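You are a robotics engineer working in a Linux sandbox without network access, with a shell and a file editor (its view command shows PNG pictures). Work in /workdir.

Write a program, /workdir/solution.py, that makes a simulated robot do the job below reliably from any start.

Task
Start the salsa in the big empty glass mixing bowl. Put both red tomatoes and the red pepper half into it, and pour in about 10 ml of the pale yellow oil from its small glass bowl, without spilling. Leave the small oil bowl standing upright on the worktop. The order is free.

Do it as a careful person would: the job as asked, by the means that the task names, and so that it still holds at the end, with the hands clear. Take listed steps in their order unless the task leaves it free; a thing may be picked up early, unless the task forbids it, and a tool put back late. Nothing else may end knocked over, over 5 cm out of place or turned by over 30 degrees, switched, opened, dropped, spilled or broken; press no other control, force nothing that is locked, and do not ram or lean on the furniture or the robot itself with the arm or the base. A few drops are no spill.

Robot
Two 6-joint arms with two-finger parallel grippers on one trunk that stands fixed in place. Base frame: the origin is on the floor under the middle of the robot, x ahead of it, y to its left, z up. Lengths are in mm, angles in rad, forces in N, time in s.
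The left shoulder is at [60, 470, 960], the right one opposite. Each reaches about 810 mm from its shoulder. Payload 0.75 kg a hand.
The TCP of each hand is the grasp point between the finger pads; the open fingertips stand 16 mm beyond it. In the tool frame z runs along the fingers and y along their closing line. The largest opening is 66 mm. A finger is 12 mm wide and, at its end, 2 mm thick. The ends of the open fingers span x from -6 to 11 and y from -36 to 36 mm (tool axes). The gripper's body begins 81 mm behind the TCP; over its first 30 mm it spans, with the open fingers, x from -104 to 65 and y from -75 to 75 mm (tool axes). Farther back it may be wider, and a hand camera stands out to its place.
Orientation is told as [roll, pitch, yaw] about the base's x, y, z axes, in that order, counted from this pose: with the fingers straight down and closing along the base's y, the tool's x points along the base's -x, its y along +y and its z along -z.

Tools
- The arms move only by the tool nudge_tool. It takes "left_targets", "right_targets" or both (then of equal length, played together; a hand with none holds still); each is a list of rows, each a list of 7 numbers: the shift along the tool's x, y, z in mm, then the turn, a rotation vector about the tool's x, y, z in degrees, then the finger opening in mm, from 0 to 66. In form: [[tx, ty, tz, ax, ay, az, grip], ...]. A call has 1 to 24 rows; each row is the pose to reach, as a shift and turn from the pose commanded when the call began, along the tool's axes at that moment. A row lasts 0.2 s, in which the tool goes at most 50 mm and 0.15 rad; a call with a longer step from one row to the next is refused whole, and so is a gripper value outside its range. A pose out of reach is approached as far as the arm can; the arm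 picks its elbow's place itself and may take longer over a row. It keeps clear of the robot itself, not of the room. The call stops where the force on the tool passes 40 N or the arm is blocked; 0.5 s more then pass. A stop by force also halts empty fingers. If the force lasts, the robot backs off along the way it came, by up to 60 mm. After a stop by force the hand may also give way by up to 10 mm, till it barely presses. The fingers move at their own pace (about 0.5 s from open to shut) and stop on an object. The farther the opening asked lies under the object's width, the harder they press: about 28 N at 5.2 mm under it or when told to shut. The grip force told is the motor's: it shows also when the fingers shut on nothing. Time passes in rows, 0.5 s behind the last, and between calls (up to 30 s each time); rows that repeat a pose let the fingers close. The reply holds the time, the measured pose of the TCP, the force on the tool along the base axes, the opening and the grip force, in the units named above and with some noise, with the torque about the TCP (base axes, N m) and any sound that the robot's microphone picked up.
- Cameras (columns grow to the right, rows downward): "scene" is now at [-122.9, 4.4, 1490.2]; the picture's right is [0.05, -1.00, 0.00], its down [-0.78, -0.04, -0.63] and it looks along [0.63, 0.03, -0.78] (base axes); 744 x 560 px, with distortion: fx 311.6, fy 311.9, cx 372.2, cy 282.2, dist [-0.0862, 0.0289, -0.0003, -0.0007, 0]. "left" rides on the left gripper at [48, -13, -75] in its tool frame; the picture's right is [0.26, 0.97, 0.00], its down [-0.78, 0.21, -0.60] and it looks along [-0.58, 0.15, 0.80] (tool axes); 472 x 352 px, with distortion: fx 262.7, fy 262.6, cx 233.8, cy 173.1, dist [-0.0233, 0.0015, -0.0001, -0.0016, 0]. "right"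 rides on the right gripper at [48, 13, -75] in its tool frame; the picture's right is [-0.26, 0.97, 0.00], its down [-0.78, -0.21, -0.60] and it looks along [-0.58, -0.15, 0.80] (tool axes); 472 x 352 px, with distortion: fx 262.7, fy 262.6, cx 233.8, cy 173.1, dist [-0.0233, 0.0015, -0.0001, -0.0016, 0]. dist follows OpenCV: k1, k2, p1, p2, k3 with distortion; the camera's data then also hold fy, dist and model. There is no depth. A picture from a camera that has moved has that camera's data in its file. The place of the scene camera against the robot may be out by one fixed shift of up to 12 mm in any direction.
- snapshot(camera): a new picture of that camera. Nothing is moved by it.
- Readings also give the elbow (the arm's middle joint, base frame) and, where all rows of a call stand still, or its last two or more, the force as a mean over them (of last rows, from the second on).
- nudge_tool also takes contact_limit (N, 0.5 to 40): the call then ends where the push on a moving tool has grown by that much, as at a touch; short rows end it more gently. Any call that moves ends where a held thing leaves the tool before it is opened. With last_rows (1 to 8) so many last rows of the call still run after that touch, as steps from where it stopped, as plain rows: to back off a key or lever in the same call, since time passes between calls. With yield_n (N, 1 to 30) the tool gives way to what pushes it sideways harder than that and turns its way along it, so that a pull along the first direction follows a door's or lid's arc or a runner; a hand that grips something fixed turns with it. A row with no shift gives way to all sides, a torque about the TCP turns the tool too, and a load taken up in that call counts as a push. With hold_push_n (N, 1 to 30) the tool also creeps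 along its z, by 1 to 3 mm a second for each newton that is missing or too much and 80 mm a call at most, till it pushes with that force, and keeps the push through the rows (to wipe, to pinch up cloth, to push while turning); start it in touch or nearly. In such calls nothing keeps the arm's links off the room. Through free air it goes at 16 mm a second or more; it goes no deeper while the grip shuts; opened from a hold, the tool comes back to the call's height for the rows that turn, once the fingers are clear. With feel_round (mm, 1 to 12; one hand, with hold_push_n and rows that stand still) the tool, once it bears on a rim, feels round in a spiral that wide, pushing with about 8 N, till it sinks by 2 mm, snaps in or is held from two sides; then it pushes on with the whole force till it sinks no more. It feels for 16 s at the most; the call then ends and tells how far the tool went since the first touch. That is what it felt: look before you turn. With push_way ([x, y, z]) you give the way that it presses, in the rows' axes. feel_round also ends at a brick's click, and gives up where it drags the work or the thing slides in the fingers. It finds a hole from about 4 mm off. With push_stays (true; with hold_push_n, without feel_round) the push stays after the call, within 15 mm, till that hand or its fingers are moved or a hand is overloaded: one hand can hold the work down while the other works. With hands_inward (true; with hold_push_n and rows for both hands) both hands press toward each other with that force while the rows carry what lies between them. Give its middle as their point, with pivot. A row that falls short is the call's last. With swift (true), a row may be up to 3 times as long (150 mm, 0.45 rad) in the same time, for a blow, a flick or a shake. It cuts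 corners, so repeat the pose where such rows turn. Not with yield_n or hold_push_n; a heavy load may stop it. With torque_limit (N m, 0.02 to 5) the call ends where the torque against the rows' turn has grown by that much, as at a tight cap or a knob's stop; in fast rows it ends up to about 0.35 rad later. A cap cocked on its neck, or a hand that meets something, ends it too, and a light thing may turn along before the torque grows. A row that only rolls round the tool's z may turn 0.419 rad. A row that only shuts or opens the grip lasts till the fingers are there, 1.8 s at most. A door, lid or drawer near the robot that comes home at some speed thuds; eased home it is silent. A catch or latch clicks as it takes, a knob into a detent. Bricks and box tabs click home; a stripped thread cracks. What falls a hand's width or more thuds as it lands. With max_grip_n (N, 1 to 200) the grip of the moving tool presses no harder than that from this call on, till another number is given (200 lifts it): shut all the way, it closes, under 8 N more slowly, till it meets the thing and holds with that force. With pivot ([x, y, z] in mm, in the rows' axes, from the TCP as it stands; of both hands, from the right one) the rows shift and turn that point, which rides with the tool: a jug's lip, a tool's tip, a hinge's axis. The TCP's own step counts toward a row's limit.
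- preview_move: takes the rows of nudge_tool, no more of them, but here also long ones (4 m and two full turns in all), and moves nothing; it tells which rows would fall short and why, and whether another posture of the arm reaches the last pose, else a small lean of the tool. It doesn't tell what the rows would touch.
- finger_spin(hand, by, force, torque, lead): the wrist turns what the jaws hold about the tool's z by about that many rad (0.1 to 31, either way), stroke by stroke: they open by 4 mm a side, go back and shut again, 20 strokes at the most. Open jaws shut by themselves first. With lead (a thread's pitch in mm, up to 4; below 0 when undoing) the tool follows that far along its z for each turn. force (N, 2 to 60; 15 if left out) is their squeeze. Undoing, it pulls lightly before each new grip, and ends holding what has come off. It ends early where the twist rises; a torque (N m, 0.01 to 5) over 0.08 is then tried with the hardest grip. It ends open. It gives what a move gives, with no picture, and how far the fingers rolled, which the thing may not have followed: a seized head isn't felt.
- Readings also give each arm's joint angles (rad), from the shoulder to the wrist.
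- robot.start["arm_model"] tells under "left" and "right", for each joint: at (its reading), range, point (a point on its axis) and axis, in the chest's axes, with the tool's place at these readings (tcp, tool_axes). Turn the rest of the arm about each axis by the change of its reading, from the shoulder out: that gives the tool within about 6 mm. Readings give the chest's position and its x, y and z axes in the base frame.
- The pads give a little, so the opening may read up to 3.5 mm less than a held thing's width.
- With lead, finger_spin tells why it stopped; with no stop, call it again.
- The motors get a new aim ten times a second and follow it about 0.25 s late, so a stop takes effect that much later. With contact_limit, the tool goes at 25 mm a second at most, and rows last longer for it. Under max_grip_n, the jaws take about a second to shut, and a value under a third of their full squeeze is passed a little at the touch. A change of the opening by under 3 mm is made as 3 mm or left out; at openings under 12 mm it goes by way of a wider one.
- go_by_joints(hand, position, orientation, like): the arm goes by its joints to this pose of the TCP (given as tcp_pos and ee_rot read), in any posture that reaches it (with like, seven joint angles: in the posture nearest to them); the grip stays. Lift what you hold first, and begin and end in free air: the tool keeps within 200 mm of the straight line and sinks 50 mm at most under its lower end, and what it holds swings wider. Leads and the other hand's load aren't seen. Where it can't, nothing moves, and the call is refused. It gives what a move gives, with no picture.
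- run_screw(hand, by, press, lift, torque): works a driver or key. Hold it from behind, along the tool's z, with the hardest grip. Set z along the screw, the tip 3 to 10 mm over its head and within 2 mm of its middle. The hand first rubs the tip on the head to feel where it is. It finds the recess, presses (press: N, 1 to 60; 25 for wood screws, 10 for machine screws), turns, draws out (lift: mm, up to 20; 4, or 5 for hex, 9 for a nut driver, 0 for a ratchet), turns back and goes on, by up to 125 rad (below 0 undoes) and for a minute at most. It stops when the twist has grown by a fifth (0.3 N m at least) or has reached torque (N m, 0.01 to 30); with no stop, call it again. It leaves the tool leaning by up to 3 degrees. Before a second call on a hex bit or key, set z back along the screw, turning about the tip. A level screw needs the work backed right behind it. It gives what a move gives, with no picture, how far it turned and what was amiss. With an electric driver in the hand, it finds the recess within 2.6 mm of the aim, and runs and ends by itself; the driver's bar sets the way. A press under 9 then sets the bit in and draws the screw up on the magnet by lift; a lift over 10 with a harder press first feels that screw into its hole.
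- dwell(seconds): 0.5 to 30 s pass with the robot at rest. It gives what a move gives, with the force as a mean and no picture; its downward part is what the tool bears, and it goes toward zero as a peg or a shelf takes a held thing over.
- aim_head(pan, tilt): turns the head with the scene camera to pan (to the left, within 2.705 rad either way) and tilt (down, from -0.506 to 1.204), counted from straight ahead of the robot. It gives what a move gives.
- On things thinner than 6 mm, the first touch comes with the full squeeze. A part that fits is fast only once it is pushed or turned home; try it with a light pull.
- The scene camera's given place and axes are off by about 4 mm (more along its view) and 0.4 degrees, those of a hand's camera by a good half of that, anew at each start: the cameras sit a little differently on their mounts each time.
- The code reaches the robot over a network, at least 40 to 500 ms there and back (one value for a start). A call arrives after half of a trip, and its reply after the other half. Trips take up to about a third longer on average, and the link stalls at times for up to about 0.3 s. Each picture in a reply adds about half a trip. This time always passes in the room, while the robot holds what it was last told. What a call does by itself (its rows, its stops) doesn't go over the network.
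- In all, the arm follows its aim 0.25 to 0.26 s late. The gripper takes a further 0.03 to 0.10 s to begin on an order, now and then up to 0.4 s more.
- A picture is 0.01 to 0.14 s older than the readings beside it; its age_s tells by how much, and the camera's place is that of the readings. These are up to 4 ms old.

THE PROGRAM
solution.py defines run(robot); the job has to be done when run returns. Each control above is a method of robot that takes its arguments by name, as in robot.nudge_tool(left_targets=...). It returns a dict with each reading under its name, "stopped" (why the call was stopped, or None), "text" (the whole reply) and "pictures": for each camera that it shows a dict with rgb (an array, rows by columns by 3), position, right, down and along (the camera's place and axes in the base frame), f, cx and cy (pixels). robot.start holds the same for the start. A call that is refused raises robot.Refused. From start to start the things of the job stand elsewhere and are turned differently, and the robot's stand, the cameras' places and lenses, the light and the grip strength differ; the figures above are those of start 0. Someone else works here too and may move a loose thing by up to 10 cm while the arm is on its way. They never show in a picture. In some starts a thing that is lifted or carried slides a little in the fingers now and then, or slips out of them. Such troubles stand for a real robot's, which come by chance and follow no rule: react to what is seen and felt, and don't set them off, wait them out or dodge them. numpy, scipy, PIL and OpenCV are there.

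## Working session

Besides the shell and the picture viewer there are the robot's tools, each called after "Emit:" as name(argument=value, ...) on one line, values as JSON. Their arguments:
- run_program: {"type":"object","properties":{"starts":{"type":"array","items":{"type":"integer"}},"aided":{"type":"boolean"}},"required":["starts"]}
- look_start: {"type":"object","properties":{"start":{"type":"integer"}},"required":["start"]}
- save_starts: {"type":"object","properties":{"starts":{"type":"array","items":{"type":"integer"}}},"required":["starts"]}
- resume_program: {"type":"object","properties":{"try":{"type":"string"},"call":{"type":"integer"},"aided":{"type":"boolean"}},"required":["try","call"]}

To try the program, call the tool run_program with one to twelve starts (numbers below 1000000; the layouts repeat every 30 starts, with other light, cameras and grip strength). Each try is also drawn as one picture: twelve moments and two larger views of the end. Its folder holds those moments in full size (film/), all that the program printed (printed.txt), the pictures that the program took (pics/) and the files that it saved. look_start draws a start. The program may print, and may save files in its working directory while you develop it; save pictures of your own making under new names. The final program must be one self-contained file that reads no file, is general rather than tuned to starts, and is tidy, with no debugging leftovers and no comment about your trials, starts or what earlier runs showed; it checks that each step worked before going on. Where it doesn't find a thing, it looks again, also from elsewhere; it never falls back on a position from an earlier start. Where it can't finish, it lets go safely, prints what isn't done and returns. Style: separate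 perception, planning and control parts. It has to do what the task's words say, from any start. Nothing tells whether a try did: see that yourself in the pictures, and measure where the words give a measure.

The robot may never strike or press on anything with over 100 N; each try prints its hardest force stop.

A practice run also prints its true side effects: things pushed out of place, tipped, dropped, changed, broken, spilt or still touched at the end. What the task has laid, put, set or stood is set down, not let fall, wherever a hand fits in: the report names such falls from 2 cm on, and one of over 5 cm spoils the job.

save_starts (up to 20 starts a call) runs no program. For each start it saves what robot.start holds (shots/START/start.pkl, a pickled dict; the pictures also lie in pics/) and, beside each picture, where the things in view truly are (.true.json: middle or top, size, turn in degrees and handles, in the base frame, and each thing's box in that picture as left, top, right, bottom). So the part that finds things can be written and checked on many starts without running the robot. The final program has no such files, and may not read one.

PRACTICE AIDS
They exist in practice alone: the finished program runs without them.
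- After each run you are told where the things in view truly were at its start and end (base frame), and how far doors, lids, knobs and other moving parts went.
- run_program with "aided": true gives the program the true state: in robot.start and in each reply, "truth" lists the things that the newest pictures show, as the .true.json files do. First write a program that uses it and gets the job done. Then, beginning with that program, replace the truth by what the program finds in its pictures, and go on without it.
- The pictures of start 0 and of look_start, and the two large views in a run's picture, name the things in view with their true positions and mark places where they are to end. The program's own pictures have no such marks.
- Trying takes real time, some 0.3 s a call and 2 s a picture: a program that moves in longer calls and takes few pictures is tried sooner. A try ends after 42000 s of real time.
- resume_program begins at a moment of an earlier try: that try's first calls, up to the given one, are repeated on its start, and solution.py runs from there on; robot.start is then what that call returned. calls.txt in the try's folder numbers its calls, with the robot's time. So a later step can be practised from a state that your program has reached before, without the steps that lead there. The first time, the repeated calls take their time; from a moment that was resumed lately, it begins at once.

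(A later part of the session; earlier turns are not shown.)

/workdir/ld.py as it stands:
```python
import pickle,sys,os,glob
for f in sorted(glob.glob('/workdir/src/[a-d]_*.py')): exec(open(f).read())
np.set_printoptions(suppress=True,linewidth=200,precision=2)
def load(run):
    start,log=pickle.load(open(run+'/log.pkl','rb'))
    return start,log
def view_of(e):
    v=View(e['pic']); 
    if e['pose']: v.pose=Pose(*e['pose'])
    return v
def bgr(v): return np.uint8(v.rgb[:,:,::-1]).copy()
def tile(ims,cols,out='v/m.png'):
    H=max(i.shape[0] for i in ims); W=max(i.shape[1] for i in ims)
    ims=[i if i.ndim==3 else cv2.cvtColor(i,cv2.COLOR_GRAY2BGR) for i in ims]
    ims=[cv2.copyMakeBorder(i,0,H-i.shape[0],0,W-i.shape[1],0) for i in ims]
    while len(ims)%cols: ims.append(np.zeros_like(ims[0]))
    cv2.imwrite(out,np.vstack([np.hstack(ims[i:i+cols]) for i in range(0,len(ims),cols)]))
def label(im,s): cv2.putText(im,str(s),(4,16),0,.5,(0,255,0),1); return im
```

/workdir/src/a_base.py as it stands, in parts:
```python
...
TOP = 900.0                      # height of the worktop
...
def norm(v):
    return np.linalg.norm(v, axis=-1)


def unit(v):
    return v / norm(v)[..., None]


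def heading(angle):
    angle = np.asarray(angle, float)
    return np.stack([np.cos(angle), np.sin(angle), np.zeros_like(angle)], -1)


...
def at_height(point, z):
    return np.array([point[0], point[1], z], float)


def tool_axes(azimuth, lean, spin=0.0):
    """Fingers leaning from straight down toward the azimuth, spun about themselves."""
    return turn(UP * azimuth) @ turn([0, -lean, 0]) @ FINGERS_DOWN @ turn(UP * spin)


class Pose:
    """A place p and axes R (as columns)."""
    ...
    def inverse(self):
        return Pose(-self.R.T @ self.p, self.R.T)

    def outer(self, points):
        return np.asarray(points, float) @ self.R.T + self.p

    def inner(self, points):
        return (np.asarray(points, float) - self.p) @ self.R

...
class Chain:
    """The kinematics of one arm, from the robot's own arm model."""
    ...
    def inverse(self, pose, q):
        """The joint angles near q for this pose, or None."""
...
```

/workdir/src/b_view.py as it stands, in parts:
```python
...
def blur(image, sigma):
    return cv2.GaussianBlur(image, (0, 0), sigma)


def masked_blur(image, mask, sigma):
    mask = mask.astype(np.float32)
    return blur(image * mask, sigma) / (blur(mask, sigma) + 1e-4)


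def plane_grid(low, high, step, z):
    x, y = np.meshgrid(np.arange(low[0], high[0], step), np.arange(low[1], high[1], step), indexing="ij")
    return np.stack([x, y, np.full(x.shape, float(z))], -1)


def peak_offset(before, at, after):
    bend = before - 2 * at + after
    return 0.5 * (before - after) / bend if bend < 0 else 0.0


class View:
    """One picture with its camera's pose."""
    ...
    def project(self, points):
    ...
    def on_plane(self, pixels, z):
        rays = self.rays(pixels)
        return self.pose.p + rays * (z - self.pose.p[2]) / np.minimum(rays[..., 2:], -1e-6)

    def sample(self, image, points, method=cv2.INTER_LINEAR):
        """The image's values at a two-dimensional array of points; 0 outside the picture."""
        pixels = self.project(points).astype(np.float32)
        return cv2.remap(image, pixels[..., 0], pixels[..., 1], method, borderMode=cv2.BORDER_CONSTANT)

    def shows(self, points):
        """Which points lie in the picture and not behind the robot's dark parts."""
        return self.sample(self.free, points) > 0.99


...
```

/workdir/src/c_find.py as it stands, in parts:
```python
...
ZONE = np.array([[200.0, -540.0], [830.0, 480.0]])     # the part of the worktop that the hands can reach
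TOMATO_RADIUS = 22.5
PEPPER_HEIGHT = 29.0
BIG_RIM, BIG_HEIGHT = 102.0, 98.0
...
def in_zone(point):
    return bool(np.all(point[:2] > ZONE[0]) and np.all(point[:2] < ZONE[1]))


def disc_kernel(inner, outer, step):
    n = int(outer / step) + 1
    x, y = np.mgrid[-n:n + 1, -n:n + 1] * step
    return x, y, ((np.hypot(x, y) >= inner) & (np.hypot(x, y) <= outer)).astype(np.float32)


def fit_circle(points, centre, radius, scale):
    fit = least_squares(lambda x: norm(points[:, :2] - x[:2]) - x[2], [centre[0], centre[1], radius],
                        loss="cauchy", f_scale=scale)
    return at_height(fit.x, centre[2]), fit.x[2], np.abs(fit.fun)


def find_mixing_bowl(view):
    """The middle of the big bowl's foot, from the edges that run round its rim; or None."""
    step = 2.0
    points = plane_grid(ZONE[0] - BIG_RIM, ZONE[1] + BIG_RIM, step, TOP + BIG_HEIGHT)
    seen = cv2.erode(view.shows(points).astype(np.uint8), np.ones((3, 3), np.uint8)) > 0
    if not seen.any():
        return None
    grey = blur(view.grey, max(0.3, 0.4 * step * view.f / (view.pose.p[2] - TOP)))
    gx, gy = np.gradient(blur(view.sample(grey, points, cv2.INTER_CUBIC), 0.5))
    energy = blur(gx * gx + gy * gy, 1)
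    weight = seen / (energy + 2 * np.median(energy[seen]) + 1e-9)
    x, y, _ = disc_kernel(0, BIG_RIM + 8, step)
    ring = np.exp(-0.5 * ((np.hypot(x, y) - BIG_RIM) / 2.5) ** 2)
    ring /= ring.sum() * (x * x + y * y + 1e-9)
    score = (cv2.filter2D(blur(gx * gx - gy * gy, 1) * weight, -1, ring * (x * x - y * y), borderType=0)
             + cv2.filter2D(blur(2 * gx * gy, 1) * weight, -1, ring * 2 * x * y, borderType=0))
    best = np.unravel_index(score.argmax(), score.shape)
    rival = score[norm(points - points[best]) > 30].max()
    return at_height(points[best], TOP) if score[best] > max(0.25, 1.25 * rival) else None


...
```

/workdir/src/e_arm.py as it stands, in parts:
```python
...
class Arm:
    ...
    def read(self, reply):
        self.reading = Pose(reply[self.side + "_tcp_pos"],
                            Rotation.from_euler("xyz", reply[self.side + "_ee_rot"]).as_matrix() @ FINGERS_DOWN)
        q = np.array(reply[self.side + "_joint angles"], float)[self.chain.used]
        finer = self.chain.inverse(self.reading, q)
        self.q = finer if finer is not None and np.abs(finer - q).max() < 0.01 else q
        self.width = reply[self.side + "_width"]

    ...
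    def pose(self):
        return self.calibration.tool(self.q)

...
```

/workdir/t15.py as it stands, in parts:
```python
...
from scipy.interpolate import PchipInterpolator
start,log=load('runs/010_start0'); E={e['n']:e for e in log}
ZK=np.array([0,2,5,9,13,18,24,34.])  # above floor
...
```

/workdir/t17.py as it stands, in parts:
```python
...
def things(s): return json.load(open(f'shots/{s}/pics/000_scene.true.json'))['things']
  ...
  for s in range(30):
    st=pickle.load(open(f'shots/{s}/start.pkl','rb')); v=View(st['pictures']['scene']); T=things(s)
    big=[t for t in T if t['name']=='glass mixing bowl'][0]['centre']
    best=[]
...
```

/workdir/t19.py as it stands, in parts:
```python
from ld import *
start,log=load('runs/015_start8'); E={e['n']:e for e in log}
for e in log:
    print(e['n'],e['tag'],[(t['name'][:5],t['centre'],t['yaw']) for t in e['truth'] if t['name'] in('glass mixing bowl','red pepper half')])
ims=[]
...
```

View /workdir/v/m.png

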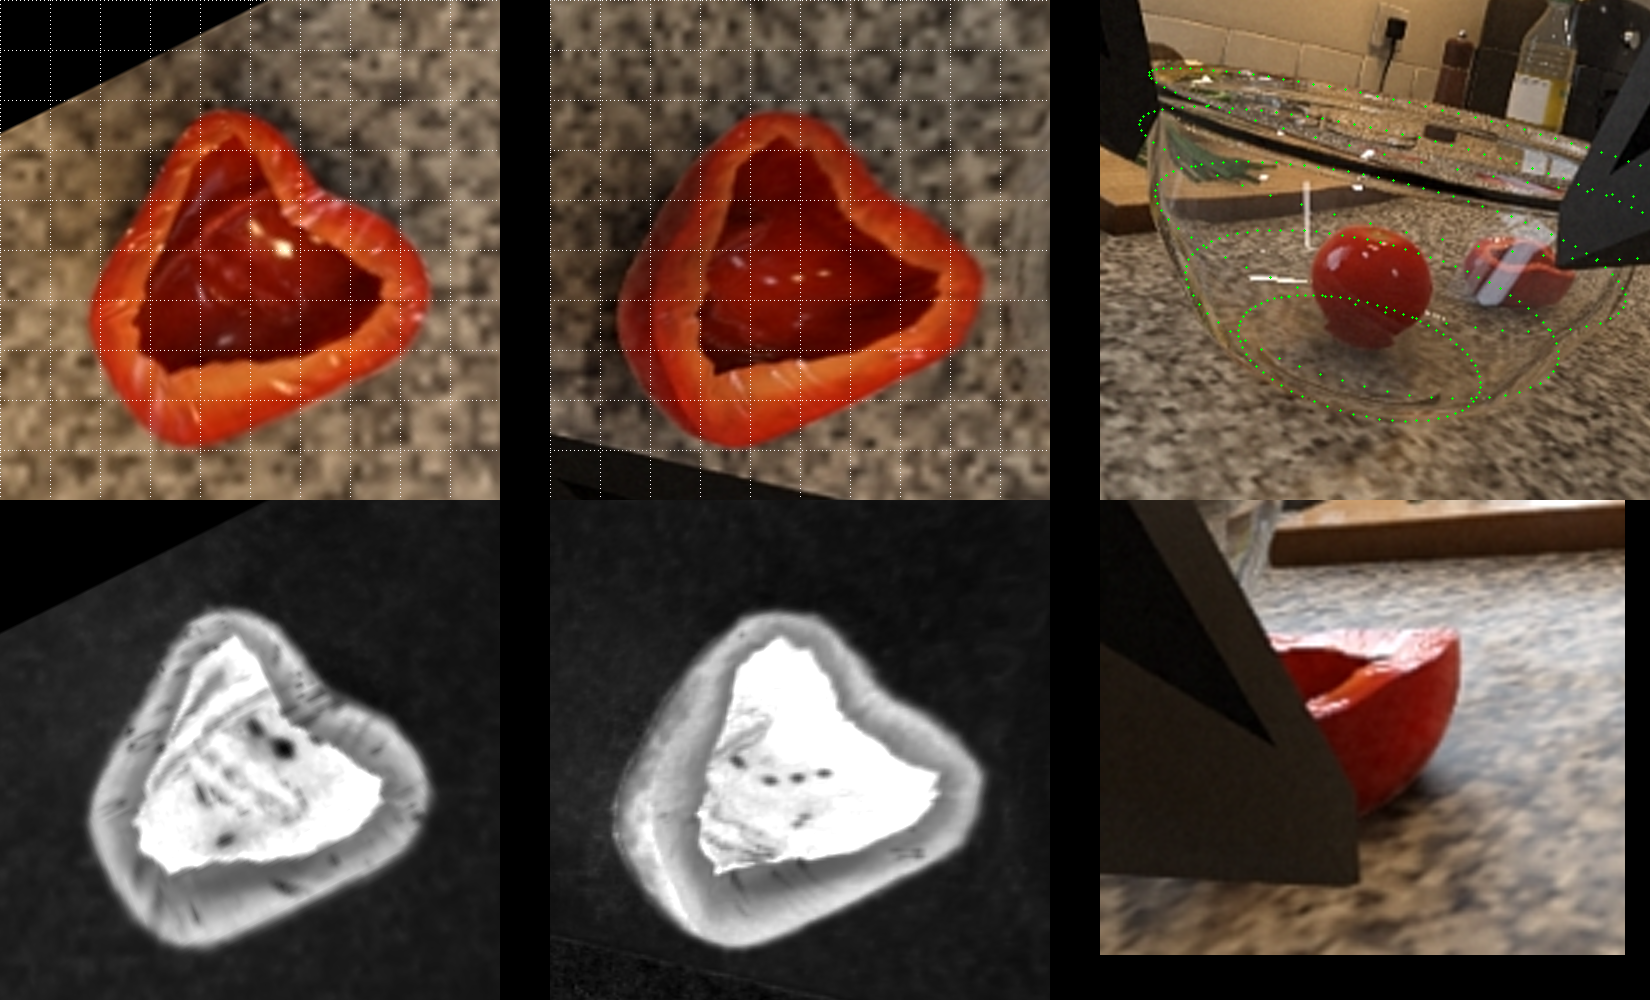

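```bash
cd /workdir; python3 - <<'E'
s=open('src/c_find.py').read()
s=s[:s.index('def find_mixing_bowl')]+'''def find_mixing_bowl(views):
    """The middle of the big bowl's foot, from the edges that run round its rim; or None."""
    step = 2.0
    points = plane_grid(ZONE[0] - BIG_RIM, ZONE[1] + BIG_RIM, step, TOP + BIG_HEIGHT)
    x, y, _ = disc_kernel(0, BIG_RIM + 8, step)
    ring = np.exp(-0.5 * ((np.hypot(x, y) - BIG_RIM) / 2.5) ** 2)
    ring /= ring.sum()
    twice = 2 * np.arctan2(y, x)
    score, cover = 0.0, 0.0
    for view in views:
        seen = cv2.erode(view.shows(points).astype(np.uint8), np.ones((3, 3), np.uint8)) > 0
        if not seen.any():
            continue
        grey = blur(view.grey, max(0.3, 0.4 * step * view.f / (view.pose.p[2] - TOP)))
        gx, gy = np.gradient(blur(view.sample(grey, points, cv2.INTER_CUBIC), 0.5))
        energy = blur(gx * gx + gy * gy, 1)
        weight = seen / (energy + 2 * np.median(energy[seen]) + 1e-9)
        score += convolve(blur(gx * gx - gy * gy, 1) * weight, ring * np.cos(twice))
        score += convolve(blur(2 * gx * gy, 1) * weight, ring * np.sin(twice))
        cover += convolve(seen, ring)
    if not np.any(cover):
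        return None
    score /= np.maximum(cover, 0.8 * cover.max())
    best = np.unravel_index(score.argmax(), score.shape)
    rival = score[norm(points - points[best]) > 30].max()
    return at_height(points[best], TOP) if score[best] > max(0.25, 1.2 * rival) else None


def spot_oil(view, mixing_bowl):
    """Roughly where a pale yellow disc lies on bare worktop, or None."""
    step = 2.0
    points = plane_grid(ZONE[0] - 60, ZONE[1] + 60, step, TOP + 15)
    seen = view.shows(points)
    if not seen.any():
        return None
    tint = view.sample(blur(view.tint, 1), points)
    tint -= masked_blur(tint, seen & (np.abs(tint - np.median(tint[seen])) < 0.05), 30)
    oily = np.clip(tint / 0.06, 0, 1) * seen

    def share(mask, inner, outer):
        kernel = disc_kernel(inner, outer, step)[2]
        return convolve(mask, kernel) / np.maximum(convolve(seen, kernel), 0.6 * kernel.sum())

    score = share(oily * (tint < 0.3), 0, 27) - 2 * share(oily, 38, 60)
    score[norm((points - mixing_bowl)[..., :2]) < BIG_RIM] = 0
    best = np.unravel_index(score.argmax(), score.shape)
    return points[best] if score[best] > 0.3 and in_zone(points[best]) else None


def oil_level(radius):
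    """The oil's height over the small bowl's foot when its surface has this radius."""
    return 16.1 + (radius - 32.45) / 0.68


def oil_volume(radius):
    return 28.0 + np.pi * (radius ** 3 - 32.45 ** 3) / (3 * 0.68) / 1000


def oil_edge(view, centre, radius, reach):
    """Points near the circle where the oil's tint ends."""
    angles, step = np.linspace(0, 2 * np.pi, 120, endpoint=False), 0.2
    offsets = np.arange(-reach - 2, reach + 2, step)
    points = centre + heading(angles)[:, None] * (radius + offsets)[:, None]
    tint = np.pad(view.sample(view.tint, points), ((6, 6), (0, 0)), mode="wrap")
    fall = -np.gradient(cv2.GaussianBlur(tint, (0, 0), sigmaX=3, sigmaY=1)[6:-6], axis=1) / step
    edge = []
    for angle, row, seen in zip(angles, fall, view.shows(points)):
        k = 10 + row[10:-10].argmax()
        if seen[max(k - 8, 0):k + 9].all() and row[k] > max(0.012, row[k - 1], row[k + 1]):
            edge.append(centre + heading(angle) * (radius + offsets[k] + step * peak_offset(*row[k - 1:k + 2])))
    return np.reshape(edge, (-1, 3))


def measure_oil(view, rough):
    """The standing small bowl's foot, the oil's volume, and the share of its edge that was seen; or None."""
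    centre, radius = rough, 31.0
    for reach in (9, 4, 2, 1.5):
        centre = view.on_plane(view.project(centre), TOP + oil_level(radius))
        edge = oil_edge(view, centre, radius, reach)
        if len(edge) < 30:
            return None
        centre, radius, misses = fit_circle(edge, centre, radius, reach / 6)
        if not 22 < radius < 38:
            return None
    share = np.sum(misses < 0.5) / 120
    return (at_height(centre, TOP), oil_volume(radius), share) if share > 0.3 else None


class Vegetable:
    """A red thing: its kind, its middle, and its outline from above."""

    def __init__(self, kind, centre, outline, whole=True):
        self.kind, self.centre, self.outline, self.whole = kind, centre, outline, whole


def redness(view):
    ratio = blur(np.log((view.rgb[..., 0] + 8) / (view.rgb[..., 1] + 8)), 0.6)
    return ratio - np.median(ratio[view.free > 0])


def red_patches(view, points):
    """Which of a grid's points look red."""
    red = view.sample(redness(view), points) > 0.55
    return cv2.morphologyEx(red.astype(np.uint8), cv2.MORPH_OPEN, np.ones((3, 3), np.uint8)) > 0


def split_round_things(outline):
    """The middles of tomato-sized circles that follow most of their length along a flat outline."""
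    rng, found = np.random.default_rng(0), []
    for _ in range(2):
        best = (0, None)
        for centre in outline[rng.integers(len(outline), size=12)]:
            centre = centre + TOMATO_RADIUS * unit(outline.mean(0) - centre)
            fit = least_squares(lambda x: norm(outline - x) - TOMATO_RADIUS, centre, loss="arctan", f_scale=2.5)
            rim = outline[np.abs(fit.fun) < 2] - fit.x
            sectors = len(set(np.floor(np.arctan2(rim[:, 1], rim[:, 0]) / (np.pi / 12))))
            if sectors > best[0] and all(norm(fit.x - other) > 20 for other in found):
                best = (sectors, fit.x)
        if best[0] >= 15:
            found.append(best[1])
    return found


def find_vegetables(view):
    """The tomatoes and the pepper half in a picture."""
    ratio, found = redness(view), []
    mask = cv2.morphologyEx((ratio > 0.55).astype(np.uint8), cv2.MORPH_OPEN, np.ones((3, 3), np.uint8))
    mask = cv2.morphologyEx(mask, cv2.MORPH_CLOSE, np.ones((3, 3), np.uint8))
    for contour in cv2.findContours(mask, cv2.RETR_EXTERNAL, cv2.CHAIN_APPROX_NONE)[0]:
        pixels = contour[:, 0].astype(float)
        centre = view.on_plane(pixels.mean(0), TOP + 22)
        if len(pixels) < 16 or not in_zone(centre):
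            continue
        pixels += 0.5 * unit(pixels - pixels.mean(0) + 1e-6)
        # The outline as seen square on, in mm at the thing's distance.
        sight, rays = unit(centre - view.pose.p), view.rays(pixels)
        across = unit(np.cross(sight, view.pose.R[:, 1]))
        frame = Pose(centre, np.column_stack([across, np.cross(sight, across), sight]))
        flat = frame.inner(view.pose.p + rays * (norm(centre - view.pose.p) / (rays @ sight))[:, None])[:, :2]
        size = np.sqrt(cv2.contourArea(flat.astype(np.float32)) / np.pi)
        around = view.on_plane(view.project(frame.outer(np.c_[1.3 * flat, np.zeros(len(flat))])), TOP)[None]
        seen = view.shows(around)
        if not 18 < size < 45 or not seen.any() or np.percentile(view.sample(ratio, around)[seen], 30) > 0.2:
            continue
        balls = split_round_things(flat)
        if len(balls) == 2 or (balls and size < 1.13 * TOMATO_RADIUS):
            for ball in balls:
                middle = view.on_plane(view.project(frame.outer([*ball, 0])), TOP + 22)
                found.append(Vegetable("tomato", middle, middle + TOMATO_RADIUS * heading(np.arange(24) * np.pi / 12)))
        elif size > 24:
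            outline = view.on_plane(pixels, TOP + PEPPER_HEIGHT)
            # From aside the near flank shows below the cut face; take it off the outline.
            away = unit(at_height(sight, 0))
            facing = np.clip(-2 * unit(outline - outline.mean(0)) @ away, 0, 1)
            outline += facing[:, None] * away * 24 * (-1 / sight[2] - 1)
            moments = cv2.moments(outline[:, :2].astype(np.float32))
            middle = np.array([moments["m10"] / moments["m00"], moments["m01"] / moments["m00"], TOP + PEPPER_HEIGHT])
            found.append(Vegetable("pepper half", middle, outline, seen.mean() > 0.8))
    return found
'''
s=s.replace('''def fit_circle''','''def convolve(image, kernel):
    return cv2.filter2D(image.astype(np.float32), -1, kernel, borderType=cv2.BORDER_CONSTANT)


def fit_circle''').replace("TOMATO_RADIUS = 22.5","TOMATO_RADIUS = 23.5")
open('src/c_find.py','w').write(s)
E
cat > t18.py <<'E'
from t17 import *
import time
exec(open('src/c_find.py').read().replace("        if not 18 < size","        DBG.append((centre[:2].round(),round(size,1),round(float(np.percentile(view.sample(ratio, around)[seen], 30)),2) if seen.any() else None))\n        if not 18 < size"))
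for s in range(30):
    st=pickle.load(open(f'shots/{s}/start.pkl','rb')); v=View(st['pictures']['scene']); T=things(s); DBG=[]
    g=lambda n:[np.array(t['centre']) for t in T if t['name']==n]
    t0=time.time(); big=find_mixing_bowl([v]); F=find_vegetables(v); off=(big-g('glass mixing bowl')[0])[:2]
    out=''
    for f in F:
        c=g('tomato' if f.kind=='tomato' else 'red pepper half'); d=min([(f.centre-k)[:2]-off for k in c],key=norm); out+=f' {f.kind[:3]}{d.round()}'
    print(s,len(F),out,'|',[d[1:] for d in DBG if d[1]>12],'%.1f'%(time.time()-t0))
print()
for run in ('015_start8','010_start0'):
  start,log=load('runs/'+run)
  for e in log:
    if run[:3]=='010' and e['tag'] not in('before','after','pre','at'): continue
    v=view_of(e); DBG=[]
    if run[:3]=='010':
        o=spot_oil(v,np.array([400,10,900])); print(e['n'],o,None if o is None else measure_oil(v,o)); continue
    print(e['n'],e['tag'],[(f.kind[:3],f.centre[:2].round(1),f.whole) for f in find_vegetables(v)],[d[1:] for d in DBG if d[1]>12],find_mixing_bowl([v]))
E
python3 t18.py | sed 's/np.float64//g; s/array//g; s/np\.//g'
```

```text
0 3  pep[-3.  0.] tom[ 5. -2.] tom[ 4. -5.] | [((27.0), 0.07), ((21.2), -0.04), ((21.9), -0.07)] 0.4
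1 3  pep[5. 2.] tom[ 2. -1.] tom[-0. -2.] | [((29.0), 0.08), ((22.4), -0.05), ((22.8), -0.1), ((13.6), 0.36)] 0.4
2 3  tom[-0. -0.] pep[ 1. -7.] tom[-1. -1.] | [((23.4), -0.04), ((29.3), 0.08), ((23.7), -0.1), ((14.6), 0.32)] 0.4
3 3  pep[6. 5.] tom[ 5. -4.] tom[ 3. -6.] | [((27.7), 0.07), ((21.6), -0.06), ((22.5), 0.0)] 0.3
4 3  tom[-1.  1.] pep[ 2. -0.] tom[-1. -0.] | [((22.8), -0.1), ((29.5), 0.06), ((23.1), -0.11)] 0.3
5 3  tom[5. 1.] pep[-6.  3.] tom[ 4. -1.] | [((21.8), -0.11), ((27.1), 0.09), ((23.0), -0.08)] 0.4
6 3  tom[ 1. -5.] pep[ 4. -4.] tom[ 0. -5.] | [((22.8), -0.05), ((29.0), 0.1), ((23.1), -0.02)] 0.3
7 3  pep[-1. -4.] tom[2. 1.] tom[2. 1.] | [((28.6), 0.02), ((31.4), -0.19)] 0.3
8 3  tom[-1. -1.] pep[3. 1.] tom[-2.  0.] | [((22.9), -0.07), ((29.3), 0.06), ((23.2), -0.11)] 0.3
9 3  tom[ 2. -1.] tom[ 2. -1.] pep[ 2. -3.] | [((22.7), -0.13), ((23.2), -0.15), ((28.9), 0.04)] 0.3
10 3  pep[-1.  3.] tom[ 0. -3.] tom[ 0. -3.] | [((29.3), 0.1), ((22.6), -0.07), ((23.2), -0.08)] 0.2
11 3  pep[7. 0.] tom[-1. -0.] tom[ 0. -0.] | [((29.5), 0.08), ((21.9), -0.11), ((22.9), -0.07)] 0.2
12 3  tom[ 0. -1.] pep[ 2. -1.] tom[-2. -0.] | [((22.3), -0.11), ((28.7), 0.08), ((23.4), -0.02)] 0.2
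13 3  tom[ 4. -4.] pep[-4. -0.] tom[ 2. -5.] | [((22.7), -0.1), ((29.2), 0.05), ((23.2), -0.08)] 0.2
14 3  tom[ 4. -0.] pep[-9. -0.] tom[ 5. -2.] | [((22.5), -0.06), ((28.5), 0.1), ((22.8), -0.07)] 0.2
15 3  tom[ 5. -0.] pep[-4. -2.] tom[ 5. -1.] | [((21.0), -0.09), ((27.9), 0.08), ((22.0), -0.05)] 0.3
16 3  tom[ 2. -2.] tom[ 3. -1.] tom[  37. -335.] | [((21.7), -0.08), ((23.3), -0.01), ((26.1), 0.12), ((13.2), 0.33)] 0.3
17 3  tom[ 0. -3.] pep[-0. -0.] tom[ 2. -1.] | [((23.6), -0.09), ((28.5), 0.09), ((22.1), -0.12), ((12.2), 0.34)] 0.3
18 3  tom[6. 1.] pep[1. 5.] tom[ 4. -0.] | [((22.7), -0.09), ((27.2), 0.07), ((22.8), -0.12)] 0.3
19 3  pep[-1.  5.] tom[ 2. -3.] tom[ 1. -4.] | [((28.9), 0.07), ((21.2), -0.1), ((22.7), 0.01)] 0.3
20 3  pep[-3.  1.] tom[ 3. -1.] tom[ 4. -1.] | [((28.4), 0.09), ((22.9), -0.05), ((21.8), -0.1)] 0.3
21 3  pep[-2.  6.] tom[ 5. -3.] tom[ 6. -4.] | [((29.7), 0.08), ((22.8), -0.04), ((23.1), -0.1), ((15.2), 0.26)] 0.4
22 3  tom[ 3. -4.] tom[ 0. -5.] pep[4. 3.] | [((22.6), -0.06), ((22.9), -0.09), ((28.7), 0.09)] 0.4
23 3  tom[-1. -2.] pep[-1.  0.] tom[-0. -1.] | [((22.1), -0.14), ((29.0), 0.08), ((23.5), -0.1)] 0.4
24 3  pep[-0.  6.] tom[4. 0.] tom[ 2. -1.] | [((29.3), 0.11), ((22.9), -0.03), ((23.4), 0.0)] 0.3
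25 3  pep[ 0. -0.] tom[4. 0.] tom[ 5. -0.] | [((27.6), 0.11), ((22.7), -0.07), ((22.7), -0.1)] 0.2
26 3  tom[ 5. -2.] pep[-4.  6.] tom[ 0. -4.] | [((21.7), -0.14), ((27.2), 0.06), ((22.3), -0.15)] 0.2
27 3  pep[-3.  2.] tom[ 5. -2.] tom[ 3. -3.] | [((28.2), 0.07), ((22.3), -0.11), ((22.7), -0.09)] 0.3
28 3  pep[-0.  1.] tom[1. 0.] tom[1. 1.] | [((28.0), 0.07), ((22.7), -0.07), ((22.7), -0.08)] 0.3
29 3  tom[-1.  2.] pep[-1.  1.] tom[0. 1.] | [((23.1), -0.06), ((27.5), 0.11), ((23.4), -0.02), ((13.5), 0.34)] 0.3

2 scene [('tom', ([401.5, 215.7]), True), ('pep', ([ 424.7, -152.9]), False_), ('tom', ([461. , 306.4]), True)] [((22.7), -0.07), ((29.5), 0.05), ((23.4), -0.11)] [408.  56. 900.]
3  [] [] None
4  [] [] None
6 pep [('pep', ([ 427. , -154.4]), True_)] [((31.2), -0.01)] None
8 pep [] [((17.4), -0.05)] [ 534. -128.  900.]
10 pep [('pep', ([418.2, -73.1]), False_)] [((29.1), -0.0)] None
12 pep [('pep', ([418.7, -72.7]), False_)] [((29.4), -0.02)] None
15 pep [] [((14.6), -0.0)] None
17 pep [] [((13.6), -0.13)] None
20 tom [('tom', ([463.9, 308.7]), True), ('tom', ([402.5, 216.3]), True)] [((25.0), -0.09), ((25.4), -0.01)] [400.  58. 900.]
22 tom [('tom', ([461.2, 308.1]), True), ('tom', ([401.8, 215.6]), True)] [((22.3), -0.13), ((25.5), -0.03)] None
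26 tomat [('pep', ([406.6, 213.2]), False_)] [((25.6), -0.05)] None
28 tomclosed [('pep', ([405.8, 214.3]), False_)] [((26.3), -0.06)] None
30 tomlift [('tom', ([464. , 308.5]), True)] [((76.8), -0.03), ((25.1), -0.08)] None
32 over [] [((81.1), -0.01), ((15.9), -0.0)] None
33 scene [('pep', ([416.5, -73.3]), False_), ('tom', ([461.9, 307. ]), True)] [((28.7), 0.04), ((23.2), -0.12), ((16.9), 0.15)] [408.  56. 900.]
35 in [('pep', ([426. ,  41.9]), False_)] [((31.3), -0.02)] None
37 open [('pep', ([422.3,  43.8]), False_)] [((12.4), 0.0), ((27.7), -0.01)] None
39 over [('tom', ([418.2,  50.2]), True)] [((17.6), 0.01), ((24.5), -0.0)] None
42 over [('pep', ([424.3, -71.9]), False_), ('tom', ([413.6,  48.8]), True)] [((26.6), 0.0), ((25.6), -0.01)] None
44 side [('tom', ([424. ,  38.6]), True)] [((24.3), 0.01)] None
45 scene [('pep', ([416.5, -73.4]), False_), ('tom', ([415.7,  51.2]), True)] [((28.6), 0.04), ((24.4), -0.01), ((16.6), -0.1)] [410.  56. 900.]
6 [ 488. -294.  915.] (([ 489.22, -298.21,  900.  ]), (27.929524800005968), (0.9833333333333333))
8 [ 488. -294.  915.] (([ 489.35, -298.36,  900.  ]), (28.023720036928744), (0.9583333333333334))
10 [ 488. -294.  915.] (([ 489.43, -298.48,  900.  ]), (28.062906577311153), (0.8))
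13 [ 490. -294.  915.] (([ 489.85, -298.49,  900.  ]), (27.061256286410384), (0.6333333333333333))
16 [ 496. -296.  915.] (([ 489.79, -298.31,  900.  ]), (26.543937230984085), (0.5))
86 [ 486. -300.  915.] (([ 489.37, -301.16,  900.  ]), (17.950276169017016), (0.9416666666666667))
88 [ 486. -300.  915.] (([ 489.33, -301.32,  900.  ]), (18.2304011358002), (0.95))
90 [ 488. -300.  915.] (([ 489.53, -301.25,  900.  ]), (18.172211726369355), (0.9916666666666667))
```

```bash
cd /workdir; python3 - <<'E'
s=open('src/c_find.py').read()
a=s.index('def split_round_things'); b=s.index('def find_vegetables')
s=s[:a]+'''def round_things(outline, tolerance):
    """The middles of tomato-sized circles that follow most of their length along a flat outline."""
    found = []
    for start in outline[::max(1, len(outline) // 10)]:
        guess = at_height(start + TOMATO_RADIUS * unit(outline.mean(0) - start), 0)
        near = outline[norm(outline - guess[:2]) < 1.35 * TOMATO_RADIUS]
        centre, radius, _ = fit_circle(near, guess, TOMATO_RADIUS, tolerance)
        rim = outline[np.abs(norm(outline - centre[:2]) - radius) < tolerance] - centre[:2]
        sectors = len(set(np.floor(np.arctan2(rim[:, 1], rim[:, 0]) / (np.pi / 12))))
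        if sectors >= 17 and abs(radius - TOMATO_RADIUS) < 3.5 and all(norm(centre - other) > 20 for other in found):
            found.append(centre)
    return found


'''+s[b:]
s=s.replace('''        balls = split_round_things(flat)
        if len(balls) == 2 or (balls and size < 1.13 * TOMATO_RADIUS):
''','''        balls = round_things(flat, 0.7 + 0.25 * norm(centre - view.pose.p) / view.f)
        shades = ratio[mask_of(contour, mask.shape)]
        if len(balls) == 2 or (balls and size < 1.13 * TOMATO_RADIUS):
''').replace("frame.outer([*ball, 0])","frame.outer(ball)").replace(", seen.mean() > 0.8))","))").replace(", whole=True):","):").replace(", self.whole = kind, centre, outline, whole"," = kind, centre, outline")
s=s.replace("        shades = ratio[mask_of(contour, mask.shape)]\n","")
open('src/c_find.py','w').write(s)
E
cat > t18.py <<'E'
from t17 import *
exec(open('src/c_find.py').read().replace("        if len(balls) == 2 or","        M=np.zeros_like(mask); cv2.drawContours(M,[contour],0,1,-1); M=cv2.erode(M,np.ones((3,3)))>0; _,r_,mi=fit_circle(flat,np.zeros(3),size,1); DBG.append((size,len(balls),np.percentile(mi,75),np.percentile(view.tint[M]-np.median(view.tint),75),np.percentile(ratio[M],25)))\n        if len(balls) == 2 or"))
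A=[]
for s in range(30):
    st=pickle.load(open(f'shots/{s}/start.pkl','rb')); v=View(st['pictures']['scene']); T=things(s); DBG=[]
    F=find_vegetables(v); k=sorted(f.kind[0] for f in F)
    if k!=['p','t','t']: print(s,k,np.array(DBG))
    A+=DBG
A=np.array(A)
for m in (A[:,0]<25,A[:,0]>=25): print(A[m].min(0),A[m].max(0))
start,log=load('runs/015_start8')
for e in log:
    v=view_of(e); DBG=[]; print(e['n'],e['tag'],[f.kind[:3] for f in find_vegetables(v)],np.array(DBG).round(2).tolist())
E
python3 t18.py | sed 's/np.float64//g; s/array//g; s/np\.//g'
```

```text
[20.99  1.    0.95 -0.66  1.14] [23.7   1.    2.69 -0.57  1.25]
[26.09  0.    2.48 -0.64  0.78] [31.42  2.   20.86 -0.22  1.21]
2 scene ['tom', 'pep', 'tom'] [[22.66, 1.0, 1.47, -0.6, 1.2], [29.51, 0.0, 3.82, -0.28, 0.82], [23.4, 1.0, 1.62, -0.59, 1.21]]
3  [] []
4  [] []
6 pep ['pep'] [[31.25, 0.0, 5.19, -0.24, 0.8]]
8 pep [] []
10 pep ['pep'] [[29.09, 0.0, 4.43, -0.31, 0.95]]
12 pep ['pep'] [[29.45, 0.0, 3.81, -0.31, 0.9]]
15 pep [] []
17 pep [] []
20 tom ['tom', 'tom'] [[25.03, 1.0, 0.49, -0.56, 1.12], [25.35, 1.0, 0.4, -0.51, 1.1]]
22 tom ['tom', 'tom'] [[22.29, 1.0, 2.54, -0.56, 1.16], [25.47, 1.0, 0.39, -0.47, 1.06]]
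26 tomat ['tom'] [[25.57, 1.0, 0.37, -0.49, 1.08]]
28 tomclosed ['tom'] [[26.35, 1.0, 0.7, -0.49, 1.08]]
30 tomlift ['tom'] [[25.09, 1.0, 0.44, -0.55, 1.13]]
32 over [] []
33 scene ['pep', 'tom'] [[28.67, 0.0, 3.3, -0.28, 0.82], [23.22, 1.0, 1.49, -0.58, 1.18]]
35 in ['pep'] [[31.34, 0.0, 0.74, -0.51, 1.05]]
37 open ['pep'] [[27.65, 0.0, 0.44, -0.52, 1.01]]
39 over ['tom'] [[24.52, 1.0, 0.91, -0.43, 0.96]]
42 over ['pep', 'tom'] [[26.62, 0.0, 5.17, -0.35, 0.63], [25.63, 1.0, 0.51, -0.49, 1.03]]
44 side ['tom'] [[24.3, 1.0, 1.35, -0.48, 0.81]]
45 scene ['pep', 'tom'] [[28.64, 0.0, 3.23, -0.28, 0.81], [24.4, 1.0, 1.07, -0.54, 1.14]]
```

```bash
cd /workdir; python3 - <<'E'
from ld import *
st=pickle.load(open('shots/0/start.pkl','rb'))
for h in ('left','right'):
    c=Chain(st['arm_model'][h],Pose([0,0,960],np.eye(3))); print(c.limits.T,c.zero,c.shoulder,c.wrist,c.reach)
    for az,tw in ((0,0),(.5,0),(0,.5)):
        print(c.inverse(Pose(c.shoulder+heading(az)*450+[0,0,50],tool_axes(az,0,tw)),np.array([az,.3,1.2,0,1.2,0])))
    print(c.inverse(Pose(c.shoulder+heading(0)*700+[0,0,-20],tool_axes(0,.7,0)),np.array([0,.3,1.2,0,1.2,0])))
    print(c.inverse(Pose(c.shoulder+heading(0)*740+[0,0,-38],tool_axes(0,1.,0)),np.array([0,.3,1.2,0,1.2,0])))
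    print(c.inverse(Pose(c.shoulder+heading(0)*500+[0,0,-38],tool_axes(0,.6,0)),np.array([0,.3,1.2,0,1.2,0])))
import json
for s in range(30):
    T=json.load(open(f'shots/{s}/pics/000_scene.true.json'))['things']; g=lambda n:[np.array(t['centre'][:2]) for t in T if t['name']==n]
    b=g('glass mixing bowl')[0]; print(s,int(norm(b-[60,470])),int(norm(b-[60,-470])),[int(norm(t-[60,470])) for t in g('tomato')],[int(norm(t-[60,-470])) for t in g('oil bowl')],end=' | ')
E
```

```text
[[-3.05 -1.82  0.03 -3.05 -1.83 -3.05]
 [ 3.05  1.22  3.11  3.05  2.2   3.05]] [-0.   -0.34  1.59  0.    1.9  -0.  ] [ 60. 470. 960.] [  -0.04    0.01 -199.71] 605.8698985648024
[ 0.    0.32  1.31  0.    1.52 -0.  ]
[-0.5   0.32  1.31  0.    1.52 -0.  ]
[ 0.    0.32  1.31 -0.    1.52 -0.5 ]
[ 0.    0.9   0.7   0.    0.84 -0.  ]
[ 0.    0.94  0.82  0.    0.38 -0.  ]
[ 0.    0.24  1.86  0.    0.44 -0.  ]
[[-3.05 -1.82  0.03 -3.05 -1.83 -3.05]
 [ 3.05  1.22  3.11  3.05  2.2   3.05]] [ 1.04  0.28  0.68 -0.    2.19  1.04] [  60. -470.  960.] [  -0.08   -0.04 -199.71] 605.7968795793348
[-0.    0.32  1.31  0.    1.52 -0.  ]
[ 0.5   0.32  1.31  0.    1.52 -0.  ]
[-0.    0.32  1.31  0.    1.52  0.5 ]
[-0.    0.9   0.7   0.    0.85 -0.  ]
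[-0.    0.94  0.82  0.    0.38 -0.  ]
[-0.    0.24  1.86  0.    0.44 -0.  ]
0 574 588 [472, 519] [463] | 1 618 517 [443, 442] [431] | 2 581 546 [398, 478] [374] | 3 721 675 [633, 687] [622] | 4 630 630 [406, 524] [448] | 5 590 590 [439, 524] [497] | 6 679 523 [354, 549] [389] | 7 506 649 [427, 490] [361] | 8 540 629 [424, 433] [385] | 9 650 606 [546, 524] [543] | 10 640 594 [450, 552] [516] | 11 569 556 [415, 489] [480] | 12 571 552 [416, 535] [503] | 13 679 523 [484, 593] [420] | 14 591 594 [455, 522] [416] | 15 660 520 [514, 586] [474] | 16 694 516 [519, 591] [390] | 17 638 559 [483, 476] [476] | 18 575 596 [346, 496] [459] | 19 603 621 [478, 565] [465] | 20 704 622 [556, 522] [563] | 21 651 515 [413, 451] [381] | 22 723 535 [485, 578] [520] | 23 641 587 [488, 551] [533] | 24 609 578 [351, 559] [469] | 25 663 639 [507, 608] [584] | 26 644 634 [447, 562] [609] | 27 635 542 [468, 538] [436] | 28 618 557 [392, 488] [437] | 29 492 595 [348, 481] [529] | 
```

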